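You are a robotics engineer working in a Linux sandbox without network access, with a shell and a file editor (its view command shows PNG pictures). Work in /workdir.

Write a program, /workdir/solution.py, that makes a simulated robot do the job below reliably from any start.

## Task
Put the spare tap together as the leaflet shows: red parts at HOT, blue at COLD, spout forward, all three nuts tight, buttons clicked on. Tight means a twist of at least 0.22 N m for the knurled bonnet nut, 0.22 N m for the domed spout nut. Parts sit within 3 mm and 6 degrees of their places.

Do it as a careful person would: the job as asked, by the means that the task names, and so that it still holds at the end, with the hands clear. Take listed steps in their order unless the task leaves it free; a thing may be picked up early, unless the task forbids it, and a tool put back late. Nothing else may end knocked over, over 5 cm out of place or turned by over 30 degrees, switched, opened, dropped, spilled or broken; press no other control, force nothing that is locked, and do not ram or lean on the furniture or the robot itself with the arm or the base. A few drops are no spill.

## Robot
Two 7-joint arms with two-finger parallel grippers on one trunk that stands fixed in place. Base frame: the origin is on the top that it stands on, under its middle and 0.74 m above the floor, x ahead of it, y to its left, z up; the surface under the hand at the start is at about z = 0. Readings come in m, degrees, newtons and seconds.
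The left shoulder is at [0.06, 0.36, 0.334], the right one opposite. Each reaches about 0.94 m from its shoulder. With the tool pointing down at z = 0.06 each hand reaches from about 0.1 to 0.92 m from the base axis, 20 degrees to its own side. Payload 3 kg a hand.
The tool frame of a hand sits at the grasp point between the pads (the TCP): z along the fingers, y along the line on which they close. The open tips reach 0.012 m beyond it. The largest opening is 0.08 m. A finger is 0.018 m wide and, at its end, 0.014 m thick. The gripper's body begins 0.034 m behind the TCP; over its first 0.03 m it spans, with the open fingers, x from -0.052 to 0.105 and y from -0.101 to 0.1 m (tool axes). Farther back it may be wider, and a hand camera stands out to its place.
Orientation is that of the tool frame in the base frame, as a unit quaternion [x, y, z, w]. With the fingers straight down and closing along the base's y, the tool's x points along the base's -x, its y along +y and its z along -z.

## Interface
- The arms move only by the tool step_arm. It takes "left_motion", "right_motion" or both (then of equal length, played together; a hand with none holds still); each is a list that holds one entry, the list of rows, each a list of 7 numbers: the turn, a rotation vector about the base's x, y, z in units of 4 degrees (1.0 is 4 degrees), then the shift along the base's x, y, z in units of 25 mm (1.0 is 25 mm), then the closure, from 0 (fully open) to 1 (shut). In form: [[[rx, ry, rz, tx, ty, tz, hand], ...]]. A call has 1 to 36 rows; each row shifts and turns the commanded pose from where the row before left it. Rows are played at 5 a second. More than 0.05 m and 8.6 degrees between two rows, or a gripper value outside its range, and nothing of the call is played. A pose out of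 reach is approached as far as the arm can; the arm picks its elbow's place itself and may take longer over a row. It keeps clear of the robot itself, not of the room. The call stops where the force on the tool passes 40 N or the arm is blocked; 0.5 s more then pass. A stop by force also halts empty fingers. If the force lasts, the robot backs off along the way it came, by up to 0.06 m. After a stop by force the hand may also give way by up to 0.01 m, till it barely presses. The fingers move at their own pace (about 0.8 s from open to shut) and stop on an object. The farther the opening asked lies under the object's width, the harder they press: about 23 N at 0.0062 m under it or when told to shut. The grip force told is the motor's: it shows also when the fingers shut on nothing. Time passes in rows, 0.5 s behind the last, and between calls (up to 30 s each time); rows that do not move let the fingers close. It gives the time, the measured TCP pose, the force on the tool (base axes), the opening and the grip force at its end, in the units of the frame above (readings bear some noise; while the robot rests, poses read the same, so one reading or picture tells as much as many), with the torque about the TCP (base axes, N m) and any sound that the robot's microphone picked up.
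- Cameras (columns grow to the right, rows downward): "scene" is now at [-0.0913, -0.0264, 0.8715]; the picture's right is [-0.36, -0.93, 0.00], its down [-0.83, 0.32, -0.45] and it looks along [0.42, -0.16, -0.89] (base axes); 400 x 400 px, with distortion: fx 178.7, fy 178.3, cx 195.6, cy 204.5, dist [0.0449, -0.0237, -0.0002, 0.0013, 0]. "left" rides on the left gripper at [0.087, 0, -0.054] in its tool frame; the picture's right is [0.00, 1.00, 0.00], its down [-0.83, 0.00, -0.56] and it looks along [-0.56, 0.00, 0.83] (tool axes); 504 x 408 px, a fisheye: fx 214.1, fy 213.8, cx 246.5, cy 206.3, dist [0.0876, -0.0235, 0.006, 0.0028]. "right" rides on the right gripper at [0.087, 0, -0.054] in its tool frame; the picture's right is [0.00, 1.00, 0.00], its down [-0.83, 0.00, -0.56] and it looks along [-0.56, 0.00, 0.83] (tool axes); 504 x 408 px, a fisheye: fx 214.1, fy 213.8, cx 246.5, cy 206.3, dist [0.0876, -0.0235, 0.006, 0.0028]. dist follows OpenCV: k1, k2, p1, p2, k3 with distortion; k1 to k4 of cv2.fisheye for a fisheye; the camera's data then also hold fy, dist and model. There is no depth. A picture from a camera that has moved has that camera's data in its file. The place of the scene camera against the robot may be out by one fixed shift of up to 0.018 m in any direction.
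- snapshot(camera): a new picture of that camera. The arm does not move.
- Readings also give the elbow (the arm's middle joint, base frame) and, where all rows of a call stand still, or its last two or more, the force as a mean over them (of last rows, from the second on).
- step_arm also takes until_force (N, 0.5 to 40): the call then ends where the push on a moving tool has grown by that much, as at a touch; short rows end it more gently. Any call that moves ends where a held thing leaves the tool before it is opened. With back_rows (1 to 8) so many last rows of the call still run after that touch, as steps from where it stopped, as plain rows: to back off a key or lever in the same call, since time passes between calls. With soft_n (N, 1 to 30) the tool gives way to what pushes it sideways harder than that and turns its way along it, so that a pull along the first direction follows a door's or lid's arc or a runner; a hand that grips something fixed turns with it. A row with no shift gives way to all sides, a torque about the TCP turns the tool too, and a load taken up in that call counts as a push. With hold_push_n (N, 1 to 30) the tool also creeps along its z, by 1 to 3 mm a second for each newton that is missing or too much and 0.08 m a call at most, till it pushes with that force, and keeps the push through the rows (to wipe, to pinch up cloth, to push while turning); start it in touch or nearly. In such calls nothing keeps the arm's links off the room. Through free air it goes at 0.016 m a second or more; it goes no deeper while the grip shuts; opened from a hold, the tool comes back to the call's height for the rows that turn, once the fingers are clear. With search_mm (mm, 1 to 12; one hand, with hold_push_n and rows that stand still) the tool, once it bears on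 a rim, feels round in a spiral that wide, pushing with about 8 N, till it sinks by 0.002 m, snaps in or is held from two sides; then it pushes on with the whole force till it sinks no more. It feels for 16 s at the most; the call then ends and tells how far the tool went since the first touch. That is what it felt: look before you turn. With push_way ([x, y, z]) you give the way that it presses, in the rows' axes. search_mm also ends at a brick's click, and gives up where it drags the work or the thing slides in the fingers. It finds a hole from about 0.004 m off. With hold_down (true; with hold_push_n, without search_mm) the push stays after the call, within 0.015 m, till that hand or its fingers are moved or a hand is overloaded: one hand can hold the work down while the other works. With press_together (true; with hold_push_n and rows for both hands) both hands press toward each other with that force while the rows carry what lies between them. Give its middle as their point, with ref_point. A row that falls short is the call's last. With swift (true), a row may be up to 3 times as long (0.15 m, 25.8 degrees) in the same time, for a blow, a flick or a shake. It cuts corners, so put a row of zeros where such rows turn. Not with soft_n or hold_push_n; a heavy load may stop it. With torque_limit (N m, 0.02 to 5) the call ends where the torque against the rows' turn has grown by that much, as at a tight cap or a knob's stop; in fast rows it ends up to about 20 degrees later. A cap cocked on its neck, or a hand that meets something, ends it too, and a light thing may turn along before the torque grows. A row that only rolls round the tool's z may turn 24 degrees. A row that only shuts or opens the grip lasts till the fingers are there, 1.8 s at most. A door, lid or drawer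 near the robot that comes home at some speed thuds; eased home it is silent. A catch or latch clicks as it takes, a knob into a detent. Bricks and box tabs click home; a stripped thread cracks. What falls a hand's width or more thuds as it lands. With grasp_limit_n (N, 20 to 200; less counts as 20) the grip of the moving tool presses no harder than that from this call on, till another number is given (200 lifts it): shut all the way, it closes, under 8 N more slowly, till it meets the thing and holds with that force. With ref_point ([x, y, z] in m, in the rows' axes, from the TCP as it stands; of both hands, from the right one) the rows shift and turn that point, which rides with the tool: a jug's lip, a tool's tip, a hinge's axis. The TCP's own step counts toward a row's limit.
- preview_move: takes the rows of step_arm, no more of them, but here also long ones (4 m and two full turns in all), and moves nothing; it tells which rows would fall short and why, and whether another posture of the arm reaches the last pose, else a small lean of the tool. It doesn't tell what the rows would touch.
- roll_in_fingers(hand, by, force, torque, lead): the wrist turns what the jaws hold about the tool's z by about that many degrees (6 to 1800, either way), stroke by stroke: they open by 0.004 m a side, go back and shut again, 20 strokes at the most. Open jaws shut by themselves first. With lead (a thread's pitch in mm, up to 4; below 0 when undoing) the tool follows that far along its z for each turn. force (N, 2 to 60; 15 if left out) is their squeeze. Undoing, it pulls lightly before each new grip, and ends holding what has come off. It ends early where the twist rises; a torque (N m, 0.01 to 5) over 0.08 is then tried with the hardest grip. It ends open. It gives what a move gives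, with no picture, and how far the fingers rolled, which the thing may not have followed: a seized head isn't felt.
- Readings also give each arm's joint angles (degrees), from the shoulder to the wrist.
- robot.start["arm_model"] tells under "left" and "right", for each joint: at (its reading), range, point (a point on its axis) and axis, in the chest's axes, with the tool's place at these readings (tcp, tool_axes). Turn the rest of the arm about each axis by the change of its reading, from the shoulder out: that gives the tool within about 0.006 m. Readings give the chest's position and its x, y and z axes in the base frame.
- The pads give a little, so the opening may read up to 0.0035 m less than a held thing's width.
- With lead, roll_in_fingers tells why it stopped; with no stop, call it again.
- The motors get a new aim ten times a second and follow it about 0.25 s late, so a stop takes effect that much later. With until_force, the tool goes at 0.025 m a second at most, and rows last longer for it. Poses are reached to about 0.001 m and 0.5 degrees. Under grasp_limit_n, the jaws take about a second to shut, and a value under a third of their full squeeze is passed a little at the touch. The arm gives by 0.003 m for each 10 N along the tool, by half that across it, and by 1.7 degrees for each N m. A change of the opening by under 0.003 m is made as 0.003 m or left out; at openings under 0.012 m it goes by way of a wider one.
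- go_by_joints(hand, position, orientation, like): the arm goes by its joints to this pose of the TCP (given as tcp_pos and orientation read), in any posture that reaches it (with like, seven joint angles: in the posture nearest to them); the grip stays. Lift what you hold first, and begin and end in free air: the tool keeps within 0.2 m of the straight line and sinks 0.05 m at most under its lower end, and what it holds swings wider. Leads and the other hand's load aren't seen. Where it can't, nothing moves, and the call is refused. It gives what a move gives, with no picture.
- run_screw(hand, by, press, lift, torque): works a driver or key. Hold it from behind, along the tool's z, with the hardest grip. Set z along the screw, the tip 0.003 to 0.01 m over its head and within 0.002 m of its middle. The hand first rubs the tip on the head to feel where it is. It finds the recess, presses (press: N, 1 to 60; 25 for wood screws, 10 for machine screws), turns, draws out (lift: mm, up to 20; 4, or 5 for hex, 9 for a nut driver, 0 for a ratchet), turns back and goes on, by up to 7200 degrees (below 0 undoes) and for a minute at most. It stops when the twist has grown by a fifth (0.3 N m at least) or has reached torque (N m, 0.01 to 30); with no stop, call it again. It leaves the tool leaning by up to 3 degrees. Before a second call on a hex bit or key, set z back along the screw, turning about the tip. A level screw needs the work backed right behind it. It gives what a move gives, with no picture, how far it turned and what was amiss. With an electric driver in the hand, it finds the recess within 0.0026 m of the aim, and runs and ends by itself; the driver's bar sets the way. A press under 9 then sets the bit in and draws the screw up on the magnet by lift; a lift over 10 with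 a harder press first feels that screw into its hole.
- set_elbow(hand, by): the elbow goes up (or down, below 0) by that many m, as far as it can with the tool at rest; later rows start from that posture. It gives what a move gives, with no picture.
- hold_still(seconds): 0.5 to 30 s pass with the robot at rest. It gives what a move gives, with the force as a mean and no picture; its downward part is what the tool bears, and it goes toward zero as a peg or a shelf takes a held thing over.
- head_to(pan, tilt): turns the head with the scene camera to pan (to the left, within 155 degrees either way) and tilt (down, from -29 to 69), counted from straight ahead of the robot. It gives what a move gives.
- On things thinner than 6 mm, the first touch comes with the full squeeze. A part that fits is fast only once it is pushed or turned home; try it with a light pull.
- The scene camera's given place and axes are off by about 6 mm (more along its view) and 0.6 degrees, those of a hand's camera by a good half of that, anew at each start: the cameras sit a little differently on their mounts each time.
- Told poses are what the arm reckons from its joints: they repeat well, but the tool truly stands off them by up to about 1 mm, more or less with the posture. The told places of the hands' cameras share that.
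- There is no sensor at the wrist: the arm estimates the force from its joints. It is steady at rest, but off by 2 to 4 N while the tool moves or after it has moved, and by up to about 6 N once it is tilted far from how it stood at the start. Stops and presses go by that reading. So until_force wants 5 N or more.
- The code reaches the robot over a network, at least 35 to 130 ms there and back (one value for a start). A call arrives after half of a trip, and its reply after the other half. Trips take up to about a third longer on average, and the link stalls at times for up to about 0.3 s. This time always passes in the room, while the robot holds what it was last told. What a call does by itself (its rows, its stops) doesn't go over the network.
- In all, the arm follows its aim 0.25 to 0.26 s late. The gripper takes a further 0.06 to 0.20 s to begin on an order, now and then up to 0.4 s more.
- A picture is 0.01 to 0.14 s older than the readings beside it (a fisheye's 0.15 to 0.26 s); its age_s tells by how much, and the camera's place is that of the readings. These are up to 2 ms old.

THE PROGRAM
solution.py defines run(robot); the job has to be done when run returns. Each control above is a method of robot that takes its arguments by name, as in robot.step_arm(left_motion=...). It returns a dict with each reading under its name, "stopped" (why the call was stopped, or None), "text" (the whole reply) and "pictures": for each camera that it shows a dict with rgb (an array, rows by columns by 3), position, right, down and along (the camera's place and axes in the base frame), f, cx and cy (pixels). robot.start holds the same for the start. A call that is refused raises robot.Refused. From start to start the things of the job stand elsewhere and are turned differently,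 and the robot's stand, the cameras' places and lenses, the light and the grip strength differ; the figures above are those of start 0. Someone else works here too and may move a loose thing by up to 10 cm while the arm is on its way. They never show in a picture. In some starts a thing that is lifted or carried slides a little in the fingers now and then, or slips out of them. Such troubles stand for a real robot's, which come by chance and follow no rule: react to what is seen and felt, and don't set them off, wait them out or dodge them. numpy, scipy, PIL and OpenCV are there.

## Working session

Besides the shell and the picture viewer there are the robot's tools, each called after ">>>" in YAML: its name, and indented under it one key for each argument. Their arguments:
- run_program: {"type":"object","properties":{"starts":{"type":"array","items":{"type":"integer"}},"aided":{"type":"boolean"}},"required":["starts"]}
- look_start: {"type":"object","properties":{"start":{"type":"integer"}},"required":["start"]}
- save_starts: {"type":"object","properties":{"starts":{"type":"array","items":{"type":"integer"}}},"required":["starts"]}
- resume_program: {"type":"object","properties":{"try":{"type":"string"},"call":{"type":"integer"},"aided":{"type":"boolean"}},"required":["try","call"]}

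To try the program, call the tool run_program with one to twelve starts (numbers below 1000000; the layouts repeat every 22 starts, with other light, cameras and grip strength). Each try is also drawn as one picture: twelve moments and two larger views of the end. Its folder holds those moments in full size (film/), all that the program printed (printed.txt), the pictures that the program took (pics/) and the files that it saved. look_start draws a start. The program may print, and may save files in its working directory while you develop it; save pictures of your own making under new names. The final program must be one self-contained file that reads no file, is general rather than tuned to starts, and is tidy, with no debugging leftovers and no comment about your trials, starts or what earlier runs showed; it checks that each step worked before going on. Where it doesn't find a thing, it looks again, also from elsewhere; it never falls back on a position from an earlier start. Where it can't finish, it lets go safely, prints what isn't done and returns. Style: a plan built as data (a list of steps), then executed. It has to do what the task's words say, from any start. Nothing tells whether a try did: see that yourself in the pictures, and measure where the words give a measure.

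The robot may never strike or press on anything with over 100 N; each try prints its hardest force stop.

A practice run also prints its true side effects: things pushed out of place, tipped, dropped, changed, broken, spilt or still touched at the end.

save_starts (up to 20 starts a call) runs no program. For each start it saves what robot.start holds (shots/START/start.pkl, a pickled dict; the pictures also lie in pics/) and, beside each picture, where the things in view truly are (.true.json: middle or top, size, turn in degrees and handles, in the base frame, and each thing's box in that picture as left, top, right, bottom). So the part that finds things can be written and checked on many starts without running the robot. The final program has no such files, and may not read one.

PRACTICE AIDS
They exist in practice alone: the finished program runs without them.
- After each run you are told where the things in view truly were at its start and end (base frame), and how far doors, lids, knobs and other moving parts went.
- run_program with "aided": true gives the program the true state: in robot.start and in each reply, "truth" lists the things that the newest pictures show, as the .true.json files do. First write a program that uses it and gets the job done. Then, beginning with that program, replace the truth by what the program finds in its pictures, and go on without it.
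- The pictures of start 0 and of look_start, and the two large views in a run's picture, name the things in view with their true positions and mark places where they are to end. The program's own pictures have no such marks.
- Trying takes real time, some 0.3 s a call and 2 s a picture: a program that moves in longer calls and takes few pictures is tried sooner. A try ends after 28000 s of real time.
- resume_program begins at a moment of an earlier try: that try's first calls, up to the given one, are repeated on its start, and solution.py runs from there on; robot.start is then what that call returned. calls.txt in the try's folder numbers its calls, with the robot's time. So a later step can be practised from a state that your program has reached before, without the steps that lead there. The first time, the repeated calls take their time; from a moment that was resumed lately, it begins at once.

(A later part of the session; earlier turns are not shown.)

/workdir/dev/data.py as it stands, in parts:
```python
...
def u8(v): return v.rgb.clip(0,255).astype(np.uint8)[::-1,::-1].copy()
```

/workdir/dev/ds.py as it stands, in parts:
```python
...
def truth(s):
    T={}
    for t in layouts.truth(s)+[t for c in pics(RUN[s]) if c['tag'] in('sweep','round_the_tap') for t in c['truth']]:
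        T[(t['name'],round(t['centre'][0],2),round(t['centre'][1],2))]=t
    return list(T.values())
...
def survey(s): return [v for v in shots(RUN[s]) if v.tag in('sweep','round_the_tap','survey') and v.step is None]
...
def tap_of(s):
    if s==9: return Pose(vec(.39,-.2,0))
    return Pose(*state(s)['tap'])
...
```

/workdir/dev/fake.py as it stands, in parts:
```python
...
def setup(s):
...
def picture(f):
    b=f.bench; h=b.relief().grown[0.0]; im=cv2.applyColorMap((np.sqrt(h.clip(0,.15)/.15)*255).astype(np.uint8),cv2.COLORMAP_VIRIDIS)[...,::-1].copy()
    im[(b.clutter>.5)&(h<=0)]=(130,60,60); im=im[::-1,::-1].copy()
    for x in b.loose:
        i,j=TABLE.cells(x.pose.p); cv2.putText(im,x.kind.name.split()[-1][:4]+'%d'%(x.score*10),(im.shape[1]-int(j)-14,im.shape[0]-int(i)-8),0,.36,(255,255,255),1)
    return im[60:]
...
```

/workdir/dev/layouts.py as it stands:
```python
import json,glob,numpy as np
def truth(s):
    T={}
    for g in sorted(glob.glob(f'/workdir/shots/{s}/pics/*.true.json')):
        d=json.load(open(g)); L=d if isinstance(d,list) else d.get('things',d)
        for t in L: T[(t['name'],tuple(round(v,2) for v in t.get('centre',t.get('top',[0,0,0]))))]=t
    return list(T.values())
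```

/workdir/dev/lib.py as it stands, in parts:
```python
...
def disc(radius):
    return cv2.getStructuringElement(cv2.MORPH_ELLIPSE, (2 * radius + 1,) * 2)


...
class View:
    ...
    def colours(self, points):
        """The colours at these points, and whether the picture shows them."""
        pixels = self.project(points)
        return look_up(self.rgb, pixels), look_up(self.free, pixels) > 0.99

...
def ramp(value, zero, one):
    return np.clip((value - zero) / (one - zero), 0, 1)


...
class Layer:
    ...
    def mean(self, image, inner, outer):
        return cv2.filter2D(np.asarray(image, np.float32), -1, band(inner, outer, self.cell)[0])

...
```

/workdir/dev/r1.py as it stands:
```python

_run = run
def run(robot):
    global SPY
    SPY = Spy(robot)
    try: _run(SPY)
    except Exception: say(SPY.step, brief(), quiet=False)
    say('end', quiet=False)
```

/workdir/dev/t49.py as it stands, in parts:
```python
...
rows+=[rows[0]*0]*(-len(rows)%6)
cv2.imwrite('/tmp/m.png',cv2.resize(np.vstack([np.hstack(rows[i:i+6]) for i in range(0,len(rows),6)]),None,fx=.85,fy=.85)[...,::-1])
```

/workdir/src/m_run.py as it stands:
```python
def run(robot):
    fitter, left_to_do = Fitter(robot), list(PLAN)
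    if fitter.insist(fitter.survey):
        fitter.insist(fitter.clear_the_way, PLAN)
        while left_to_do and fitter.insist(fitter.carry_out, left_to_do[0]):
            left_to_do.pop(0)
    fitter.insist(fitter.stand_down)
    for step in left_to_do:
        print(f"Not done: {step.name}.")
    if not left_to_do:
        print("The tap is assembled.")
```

```bash
cd /workdir/dev; cat > t51.py <<'E'
from fake import *
L=[]
for s in map(int,sys.argv[1:]):
    im=picture(setup(s))[:,40:520].copy(); cv2.putText(im,str(s),(4,16),0,.6,(255,0,0),2); L.append(im[:310])
L+=[L[0]*0]*(-len(L)%3)
cv2.imwrite('/tmp/m.png',np.vstack([np.hstack(L[i:i+3]) for i in range(0,len(L),3)])[...,::-1])
E
python t51.py 0 2 6 13 14 17
```

```text
(no output)
```

View /tmp/m.png

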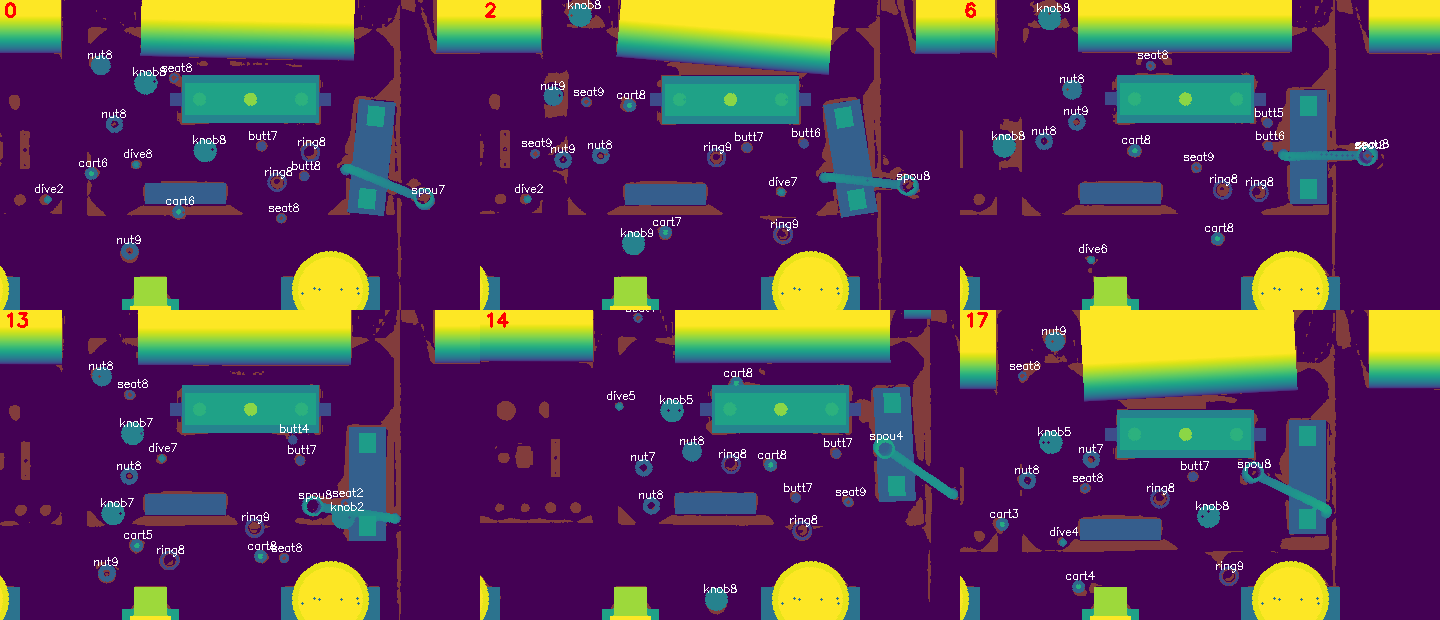

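```bash
cd /workdir/dev; export OMP_NUM_THREADS=1; cat > t52.py <<'E'
from ds import *
L=[]
for s in (17,14):
    V=survey(s); T=truth(s); print(s,tap_of(s).p,[(t['name'],t['centre'],t.get('size'),t['yaw'],t['tilt']) for t in T if 'leaflet' in t['name']])
    W=[v for v in V if v.tag=='sweep']
    L.append(np.hstack([u8(W[0]),u8(W[4])]))
cv2.imwrite('/tmp/m.png',cv2.resize(np.vstack(L),None,fx=1.3,fy=1.3)[...,::-1])
E
python t52.py
```

```text
17 [ 0.39 -0.15  0.  ] [('tap leaflet', [0.564, -0.156, 0.133], [0.42, 0.193, 0.265], -87.0, 0), ('can opener leaflet', [0.579, 0.44, 0.133], [0.42, 0.193, 0.265], -90.0, 0)]
14 [ 0.44 -0.3  -0.  ] [('can opener leaflet', [0.629, 0.29, 0.133], [0.42, 0.193, 0.265], -90.0, 0), ('tap leaflet', [0.629, -0.3, 0.133], [0.42, 0.193, 0.265], -90.0, 0)]
```

View /tmp/m.png

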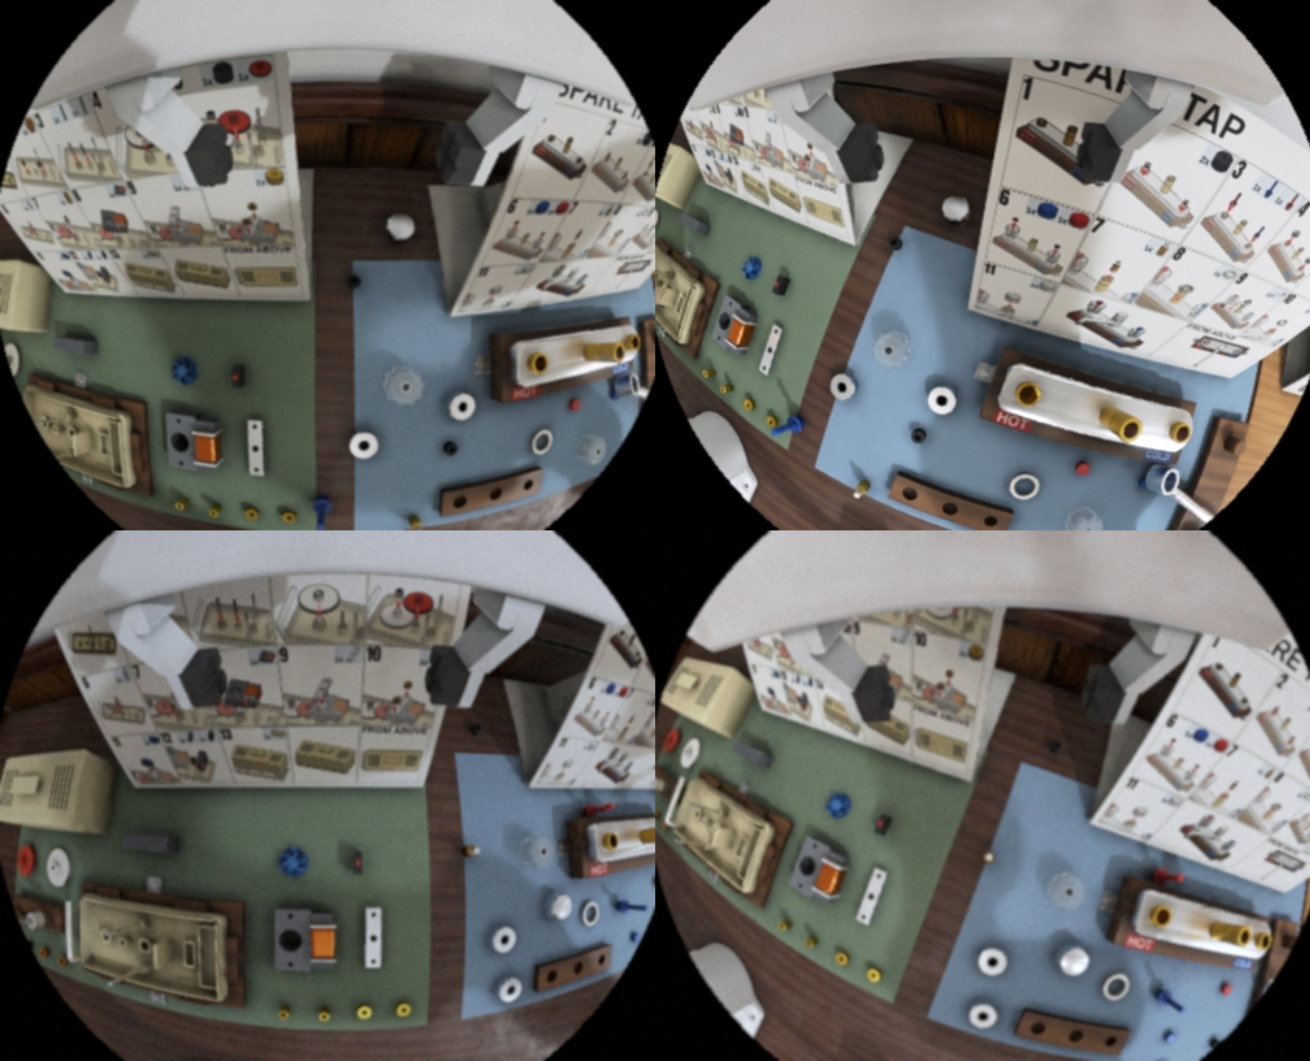

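```bash
cd /workdir/dev; export OMP_NUM_THREADS=1; cat > t53.py <<'E'
from ds import *
L=[]
for s,y0 in ((17,.145),(14,-.005),(2,.11)):
    V=survey(s); tap=tap_of(s); W=[v for v in V if v.tag=='sweep']
    X,Z=np.meshgrid(np.arange(.2,.36,.0005),np.arange(.33,-.02,-.0005)); acc=[]
    for v in W:
        if abs(v.pose.p[1]-y0)>.2: continue
        cs=[v.colours(np.stack([X+tap.p[0],X*0+y0+d,Z],-1)) for d in np.arange(-.02,.021,.005)]
        rgb=np.mean([c[0] for c in cs],0); sh=np.all([c[1] for c in cs],0)
        g=np.hypot(*np.gradient(np.log(rgb.mean(-1)+10))); acc.append(ramp(g,0,.03)*cv2.erode(sh.astype(np.uint8),disc(2))); print(s,v.pose.p)
    im=np.dstack([acc[0],acc[1],np.max(acc[2:],0)])*255; im=im.astype(np.uint8).copy()
    for x in (.26,.27,.28,.29,.3): cv2.line(im,(int((x-.2)/.0005),0),(int((x-.2)/.0005),15),(255,255,255))
    cv2.line(im,(0,660),(320,660),(255,255,255)); L.append(im)
cv2.imwrite('/tmp/m.png',np.hstack(L)[...,::-1])
E
python t53.py >/dev/null
```

```text
(no output)
```

View /tmp/m.png

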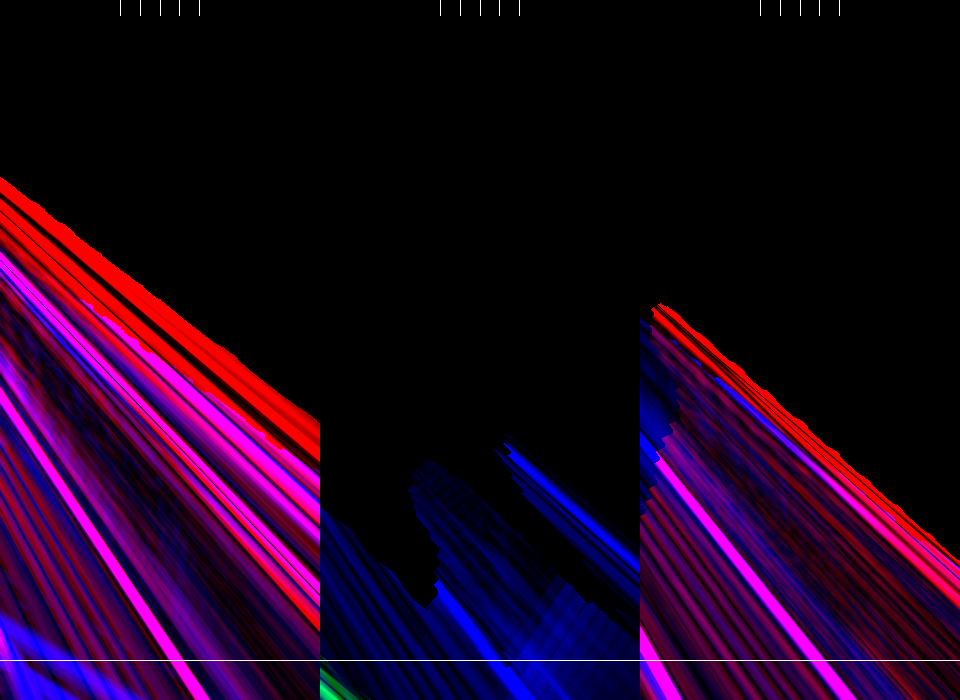

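```bash
cd /workdir; ls; wc -l src/*.py
```

```text
dev
pics
runs
shots
solution.py
src
start0
    99 src/a_head.py
   262 src/b_view.py
   201 src/b_wfit.py
    60 src/c_tap.py
    66 src/c_tz_room.py
   150 src/d_parts.py
   119 src/e_spout.py
   171 src/g_arm.py
   151 src/h_bench.py
   159 src/i_scout.py
   373 src/j_handle.py
   321 src/k_fit.py
    28 src/l_plan.py
    11 src/m_run.py
  2171 total
```

```bash
cd /workdir; cat src/a_head.py src/g_arm.py src/h_bench.py
```

```text
"""Assemble the spare tap as its leaflet shows.

The hand cameras survey the table, find the tap and calibrate themselves on
its three brass ports. The leaflet is held as a list of steps; each step finds
its part, picks it, fits it and checks the result before the next one begins.

Lengths are in metres and angles in degrees, in the robot's base frame, unless
a table says millimetres.
"""
import collections
import copy
import functools
import itertools
from dataclasses import dataclass, field, replace

import cv2
import numpy as np
from scipy import ndimage, stats
from scipy.spatial.transform import Rotation

MM = 0.001
UP = np.array([0.0, 0.0, 1.0])


class Trouble(Exception):
    """Something did not go as it should; the step may be tried again."""


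# ---------------------------------------------------------------- geometry

def vec(*values):
    return np.array(values, float)


def unit(v):
    return v / (np.linalg.norm(v, axis=-1, keepdims=True) + 1e-12)


def cross(a, b):
    return a[..., [1, 2, 0]] * b[..., [2, 0, 1]] - a[..., [2, 0, 1]] * b[..., [1, 2, 0]]


def length(v):
    return float(np.linalg.norm(v))


def turn(axis, degrees):
    """Rotation matrix about 'x', 'y', 'z' or a vector."""
    axis = np.eye(3)["xyz".index(axis)] if isinstance(axis, str) else unit(axis)
    return Rotation.from_rotvec(axis * degrees, degrees=True).as_matrix()


def wrap(degrees):
    return (degrees + 180.0) % 360.0 - 180.0


def bearing(v):
    return float(np.degrees(np.arctan2(v[1], v[0])))


def angle_between(a, b):
    return float(np.degrees(np.arccos(np.clip(unit(a) @ unit(b), -1, 1))))


def angle_apart(one, other):
    """Between two orientations."""
    return float(np.degrees(Rotation.from_matrix(one @ other.T).magnitude()))


@dataclass
class Pose:
    """A place and an orientation; a @ b puts b, given in a's frame, into a's parent frame."""
    p: np.ndarray
    R: np.ndarray = field(default_factory=lambda: np.eye(3))

    def __matmul__(self, other):
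        if isinstance(other, Pose):
            return Pose(self.p + self.R @ other.p, self.R @ other.R)
        return self.p + np.asarray(other) @ self.R.T

    def __add__(self, shift):
        return Pose(self.p + shift, self.R)

    def inverse(self):
        return Pose(-self.R.T @ self.p, self.R.T)

    def local(self, points):
        return (np.asarray(points) - self.p) @ self.R

    def nudged(self, change):
        """Shifted by change[:3] and turned about its own origin by change[3:] (radians)."""
        return Pose(self.p + change[:3], Rotation.from_rotvec(change[3:]).as_matrix() @ self.R)


def pointing_down(yaw=0.0, pitch=0.0, roll=0.0):
    """Tool orientation; the camera looks along yaw, and pitch raises it over the fingers."""
    return turn("z", yaw) @ turn("x", roll) @ turn("y", pitch) @ np.diag([-1.0, 1.0, -1.0])


# ---------------------------------------------------------------- arms

FULL_OPENING = 0.08
WRIST_BACK, WRIST_ASIDE = 0.207, 0.088      # the wrist's centre from the TCP
WRIST_REACH = (0.215, 0.712)                # of the wrist's centre from the shoulder
TWIST_RANGE = 150.0                         # either side of the middle
TUCKED = 0.36                               # from the shoulder, for a swing round it


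def straight(start, goal, stride=0.03, swing=7.5):
    """Poses on the straight way to the goal, a row apart."""
    spin = Rotation.from_matrix(goal.R @ start.R.T).as_rotvec()
    count = max(1, int(np.ceil(max(length(goal.p - start.p) / stride, np.degrees(length(spin)) / swing))))
    return [start.nudged(np.concatenate([goal.p - start.p, spin]) * k / count) for k in range(1, count + 1)]


def camera_at(place, orientation):
    """The tool's pose that puts its camera at this place."""
    return Pose(place - orientation @ CAMERA_MOUNT.p, orientation)


class Arm:
    """One arm: its readings, its reach, its moves and its camera."""

    def __init__(self, robot, side):
        self.robot, self.side = robot, side
        self.sign = 1 if side == "left" else -1
        self.shoulder = np.array(robot.start["chest position"]) + robot.start["arm_model"][side]["point"][0]
        self.twist_middle = -45.0 * self.sign
        self.parking = self.from_polar((60 * self.sign, TUCKED, 0.36, 0, 0, 0))
        self.correction, self.gain = np.zeros(6), np.ones(3)
        self.closure = 0.0
        self.held = None        # a sighting in the tool's frame
        self.width = 0.0        # of that part, where it is gripped
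        self.heard = ""
        self._read(robot.start)

    def _read(self, reply):
        def value(name):
            return np.array(reply[f"{self.side}_{name}"], float)
        self.pose = Pose(value("tcp_pos"), Rotation.from_quat(value("orientation")).as_matrix())
        self.force, self.opening, self.elbow = value("wrist_force"), float(value("opening")), value("elbow")
        self.heard += "".join(line for line in reply.get("text", "").splitlines() if line.startswith("heard"))
        return reply.get("stopped")

    # Poses about the shoulder: azimuth, radius, height, lean (two numbers) and twist.

    def polar(self, pose):
        offset = pose.p - self.shoulder
        azimuth = bearing(offset)
        local = turn("z", -azimuth) @ pose.R @ pointing_down()
        lean = unit(cross(UP, local[:, 2])) * angle_between(UP, local[:, 2])
        twist = bearing((Rotation.from_rotvec(-lean, degrees=True).as_matrix() @ local)[:, 0])
        twist = self.twist_middle + wrap(twist - self.twist_middle)
        return vec(azimuth, length(offset[:2]), pose.p[2], lean[0], lean[1], twist)

    def from_polar(self, polar):
        azimuth, radius, height, lean_x, lean_y, twist = polar
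        place = self.shoulder * (1, 1, 0) + turn("z", azimuth) @ vec(radius, 0, height)
        lean = Rotation.from_rotvec([lean_x, lean_y, 0], degrees=True).as_matrix()
        return Pose(place, turn("z", azimuth) @ lean @ pointing_down(twist))

    def twist(self, pose):
        """The wrist's twist from the middle of its range."""
        return self.polar(pose)[5] - self.twist_middle

    def wrist(self, pose):
        """Where the wrist's centre is when the tool has this pose."""
        along = pose.R[:, 2]
        flange = pose.p - WRIST_BACK * along
        outward = unit((flange - self.shoulder) * (1, 1, 0))
        return flange - WRIST_ASIDE * unit(cross(along, cross(UP, outward)))

    def spare_reach(self, pose):
        span = length(self.wrist(pose) - self.shoulder)
        return min(span - WRIST_REACH[0], WRIST_REACH[1] - span)

    def reaches(self, pose):
        return self.spare_reach(pose) > 0 and abs(self.twist(pose)) < TWIST_RANGE

    def within_reach(self, pose):
        """The pose, moved toward or away from the shoulder as far as the reach needs."""
        outward = unit((pose.p - self.shoulder) * (1, 1, 0))
        shifts = sorted(np.arange(-0.3, 0.3, 0.005), key=abs)
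        return next((pose + outward * s for s in shifts if self.spare_reach(pose + outward * s) > 0.012), pose)

    def tucked(self, pose):
        """The pose, drawn in toward the shoulder."""
        offset = (pose.p - self.shoulder) * (1, 1, 0)
        return self.within_reach(pose + unit(offset) * min(TUCKED - length(offset), 0))

    def arc(self, start, goal):
        """A way round the shoulder that keeps the wrist's twist within its range."""
        a, b = self.polar(start), self.polar(goal)
        change = b - a
        shift = np.hypot(np.radians(change[0]) * max(a[1], b[1]), length(change[1:3]))
        lean = np.radians(length(a[3:5]) + length(b[3:5]))
        swing = abs(change[0] + change[5]) + length(change[3:5]) + abs(change[0]) * lean
        count = max(1, int(np.ceil(max(shift / 0.04, swing / 7.8))))
        return [self.from_polar(a + change * k / count) for k in range(1, count + 1)]

    # Moves

    def _motion(self, poses):
        rows, last = [], self.pose
        for pose in poses:
            spin = Rotation.from_matrix(pose.R @ last.R.T).as_rotvec(degrees=True)
            rows.append([*map(float, spin / 4), *map(float, (pose.p - last.p) / 0.025), self.closure])
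            last = pose
        return {f"{self.side}_motion": [rows]}

    def can_follow(self, poses):
        samples = poses[::-1][::len(poses) // 30 + 1][::-1]
        return "would fall short" not in self.robot.preview_move(**self._motion(samples))["text"]

    def play(self, poses, give=1.0, **options):
        """Lead the tool through these poses; gives the reason if the move was stopped.

        While the readings agree with the commanded pose, that pose is the steadier of the two and is kept.
        give widens that agreement for moves in which the work bends the arm.
        """
        for first in range(0, len(poses), 36):
            rows = poses[first:first + 36]
            if first and length(rows[0].p - self.pose.p) > 0.048:
                return "it fell short of its way"
            start, aim = self.pose, rows[-1]
            stopped = self._read(self.robot.step_arm(**self._motion(rows), **options))
            if stopped:
                way = unit(aim.p - start.p)
                aim, give = Pose(start.p + way * ((self.pose.p - start.p) @ way), aim.R), 1.0
            if length(self.pose.p - aim.p) < 1.3 * MM * give and angle_apart(self.pose.R, aim.R) < 0.6 * give:
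                self.pose = aim
            if stopped:
                return stopped
        return None

    def follow(self, poses):
        stopped = self.play(list(poses) + [poses[-1]])
        if stopped:
            raise Trouble(f"the {self.side} arm was stopped: {stopped}")
        if length(self.pose.p - poses[-1].p) > 0.012:
            raise Trouble(f"the {self.side} arm fell short of its aim")

    def move(self, goal, stride=0.03):
        self.follow(straight(self.pose, goal, stride))

    def raise_elbow(self):
        """With the elbow swung out the tool stands well off its told place, so the elbow is kept up."""
        across = unit(cross(UP, self.wrist(self.pose) - self.shoulder))
        for _ in range(2):
            if abs((self.elbow - self.shoulder) @ across) > 0.04:
                self._read(self.robot.set_elbow(hand=self.side, by=0.3))

    def feel(self, goal, force, stride):
        """Move slowly until something resists with this force; tells whether it did."""
        return self.play(straight(self.pose, goal, stride), until_force=force) is not None

    def set_opening(self, opening, **options):
        self.closure = float(np.clip(1 - opening / FULL_OPENING, 0, 1))
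        self.play([self.pose], give=4, **options)

    def grips(self):
        """Whether the jaws are shut on something as wide as the part that they are to hold."""
        return self.closure == 1 and max(self.width - 0.0055, 0.004) < self.opening < self.width + 0.002

    def look(self):
        self.play([self.pose])
        picture = self.robot.snapshot(camera=self.side)["pictures"][self.side]
        return View(picture, self.pose.p, self.opening, self.correction, self.gain)


# ---------------------------------------------------------------- what is where

TAP_BODY = ((-47, -136, 0), (47, 136, 30)), ((-31, -130, 0), (31, 130, 50)), ((-12, -160, 0), (12, 160, 8))
WALL_AND_SHELF = ((260, -700, 0), (400, 800, 900)), ((45, -700, 0), (260, -530, 900))      # from the tap
ROBOT_POST = ((-120, -33, 0), (83, 33, 110)), ((-40, -40, 0), (26, 40, 900)), ((-40, -56, 0), (40, 56, 50))
ARM_FLANGE = (((-100, -98, 0), (25, 98, 22)),)
ARM_BASE = Shape.turned([(0, 140, 76), (140, 420, 64)])
MARGINS = (0.0, 0.002, 0.005, 0.010)
BLOCKED = -1.0
HAND_BODY = np.concatenate([box_points(*box, 8 * MM) for box in hand_boxes(0)[:-6]])
WRIST = 0.062 * unit(box_points((-1, -1, -1), (1, 1, 1), 0.25))


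def block_tops(frame, boxes):
    return frame @ np.concatenate([box_points(vec(*low[:2], high[2]) * MM, vec(*high) * MM, 1.4 * MM)
                                   for low, high in boxes])


def stamped(heights, *clouds):
    heights = heights.astype(np.float32)
    for points in clouds:
        np.maximum.at(heights, TABLE.cells(points), points[:, 2])
    return heights


@functools.lru_cache(maxsize=64)
def finger_points(opening):
    return np.concatenate([box_points(*box, 4 * MM) for box in hand_boxes(opening)[-6:]])


def hands_gap(one, other):
    """The room between two hands at these poses, with their jaws half open."""
    boxes = hand_boxes(0.048)
    points = other.local(one @ np.concatenate([HAND_BODY, finger_points(0.048)]))
    points = points[points[:, 2] > -0.13, None]
    return float(np.linalg.norm(np.maximum(boxes[:, 0] - points, points - boxes[:, 1]).clip(0), axis=-1).min(initial=1.0))


class Relief:
    """A height map of what the hands have to keep clear of."""

    def __init__(self, heights):
        heights = cv2.morphologyEx(heights, cv2.MORPH_CLOSE, disc(1))
        self.grown = {}
        for margin in MARGINS:
            grown = cv2.dilate(heights, disc(round(margin / TABLE.cell)))
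            self.grown[margin] = np.where(grown > 0, grown + margin, -MM)

    def room(self, points):
        """The widest of the margins by which these points stay clear, or BLOCKED."""
        cells, heights = np.ravel_multi_index(TABLE.cells(points), TABLE.shape), points[:, 2]
        return next((margin for margin in MARGINS[::-1] if (heights > self.grown[margin].take(cells)).all()), BLOCKED)

    def body_room(self, arm, pose):
        points = np.concatenate([pose @ HAND_BODY, arm.wrist(pose) + WRIST])
        return self.room(points) if points[:, 2].min() > 0.005 else BLOCKED


class Bench:
    """What is known about the table: the fixed things, the loose parts and what is on the tap."""

    def __init__(self, tap, arms, views):
        self.tap = tap
        self.loose, self.fitted = [], []
        self.snags = []         # poses that a hand was kept from reaching
        self.inspected = []     # places that were looked at from close by
        self.shown = np.zeros(TABLE.shape, np.float32)      # the worth of the best view of each cell
        bases = [Pose(arm.shoulder * (1, 1, 0)) for arm in arms]
        self.fixtures = stamped(np.zeros(TABLE.shape), block_tops(tap, TAP_BODY), block_tops(Pose(np.zeros(3)), ROBOT_POST),
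                                *(block_tops(base, ARM_FLANGE) for base in bases), *(base @ ARM_BASE.skin for base in bases))
        self.fixtures = stamped(np.maximum(self.fixtures, leaflet_heights(views, TABLE, TABLE.xy[..., 0] < tap.p[0] + 0.045)),
                                block_tops(Pose(tap.p), WALL_AND_SHELF))
        self.clutter = np.zeros(TABLE.shape)
        self.top = np.zeros(TABLE.shape, bool)      # where the table is known to be, as things stand round it

    def take_stock(self, views):
        """Find the boards, the spout and the small parts."""
        self.screen(views)
        for boxes in (CARTRIDGE_HOLDER, SPOUT_REST):
            frame = find_board(views, TABLE, boxes, self.covered(TABLE))
            if frame:
                self.fixtures = stamped(self.fixtures, block_tops(frame, boxes))
        self.clutter = clutter(views, TABLE)
        self.note_spout(views, TABLE)
        self.note_parts(views, TABLE)
        standing = [seen.pose.p for seen in self.loose if seen.score > SURE and seen.kind not in (SEAT, SPOUT)]
        standing = np.concatenate([np.stack(TABLE.cells(np.reshape(standing, (-1, 3))), 1),
                                   np.argwhere((self.fixtures > 0) & (TABLE.xy[..., 0] < self.tap.p[0] + 0.05))])
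        hull = cv2.convexHull(standing[:, ::-1].astype(np.int32))
        self.top = cv2.dilate(cv2.fillConvexPoly(np.zeros(TABLE.shape, np.uint8), hull, 1), disc(15)) > 0

    def screen(self, views):
        """Tell the views which cells of the table the fixed things hide from them."""
        heights = stamped(self.fixtures, self.tap @ TAP_BRASS.skin, *(seen.skin for seen in self.fitted))
        points = TABLE.at_height(0.014)
        for view in views:
            rays = points[1::3, 1::3] + np.multiply.outer(np.linspace(0.1, 1, 24) ** 2, view.pose.p - points[1::3, 1::3])
            in_sight = (rays[..., 2] > heights[TABLE.cells(rays)]).all(0)
            view.in_sight = cv2.resize(np.uint8(in_sight), TABLE.shape[::-1], interpolation=cv2.INTER_NEAREST) > 0
            self.shown = np.maximum(self.shown, np.float32(view.worth(points) * view.shows(points)))

    def blind_spot(self):
        """The open place round the tap that the pictures have shown worst."""
        x, y = np.moveaxis(TABLE.xy - self.tap.p[:2], -1, 0)
        unknown = (cv2.dilate(self.fixtures, disc(5)) == 0) & (np.hypot(x, y) < 0.47) & (y > -0.3) & (TABLE.xy[..., 0] > 0.04)
        for place in self.inspected:
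            unknown &= np.linalg.norm(TABLE.xy - place[:2], axis=-1) > 0.07
        worth = cv2.blur(np.minimum(cv2.dilate(self.shown, disc(4)), 6), (21, 21))
        return vec(*TABLE.xy.reshape(-1, 2)[np.where(unknown, worth, np.inf).argmin()], 0)

    def covered(self, grid, *more):
        """The cells of a grid that fixed things, and these clouds of points, cover."""
        return cv2.dilate(stamped(self.fixtures, *more), disc(2))[TABLE.cells(grid.xy)] > 0

    def was_inspected(self, seen):
        return any(length((seen.middle - place)[:2]) < 0.05 for place in self.inspected)

    def sightings(self, kind):
        """Those that may be a part of this kind, the likeliest first; the tap's own parts lie near it."""
        found = [seen for seen in self.loose if seen.kind is kind and (seen.score > LIKELY or not self.was_inspected(seen))]
        return sorted(found, key=lambda seen: -seen.score * ramp(length(seen.middle - self.tap.p), 0.9, 0.4))

    def note_spout(self, views, grid, last=None):
        seen = find_spout(views, grid, self.fixtures, last)
        if seen:
            self.loose = [other for other in self.loose if other.kind is not SPOUT] + [seen]
        return seen

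    def note_parts(self, views, grid):
        """Add what these views show to what is known; gives what they show."""
        spout = [seen.skin for seen in self.sightings(SPOUT)]
        found = sight_parts(views, grid, self.covered(grid, *spout))
        for seen in found:
            rivals = [other for other in self.loose if other.kind is not SPOUT and overlap(seen, other)]
            if all(seen.score > other.score for other in rivals):
                self.loose = [other for other in self.loose if other not in rivals] + [seen]
        return found

    def forget(self, seen):
        self.loose = [other for other in self.loose if other is not seen]

    def relief(self, without=(), bare_port=None, coming=()):
        """Everything that is there or coming, but for some sightings and for what stands on one port."""
        clouds = [seen.skin for seen in self.loose if seen not in without]
        for points in (self.tap @ TAP_BRASS.skin, *(seen.skin for seen in (*self.fitted, *coming) if seen not in without)):
            if bare_port:
                points = points[np.linalg.norm((points - self.tap @ PORTS[bare_port])[:, :2], axis=1) > 0.026]
            clouds.append(points)
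        return Relief(stamped(self.fixtures, *clouds))
```

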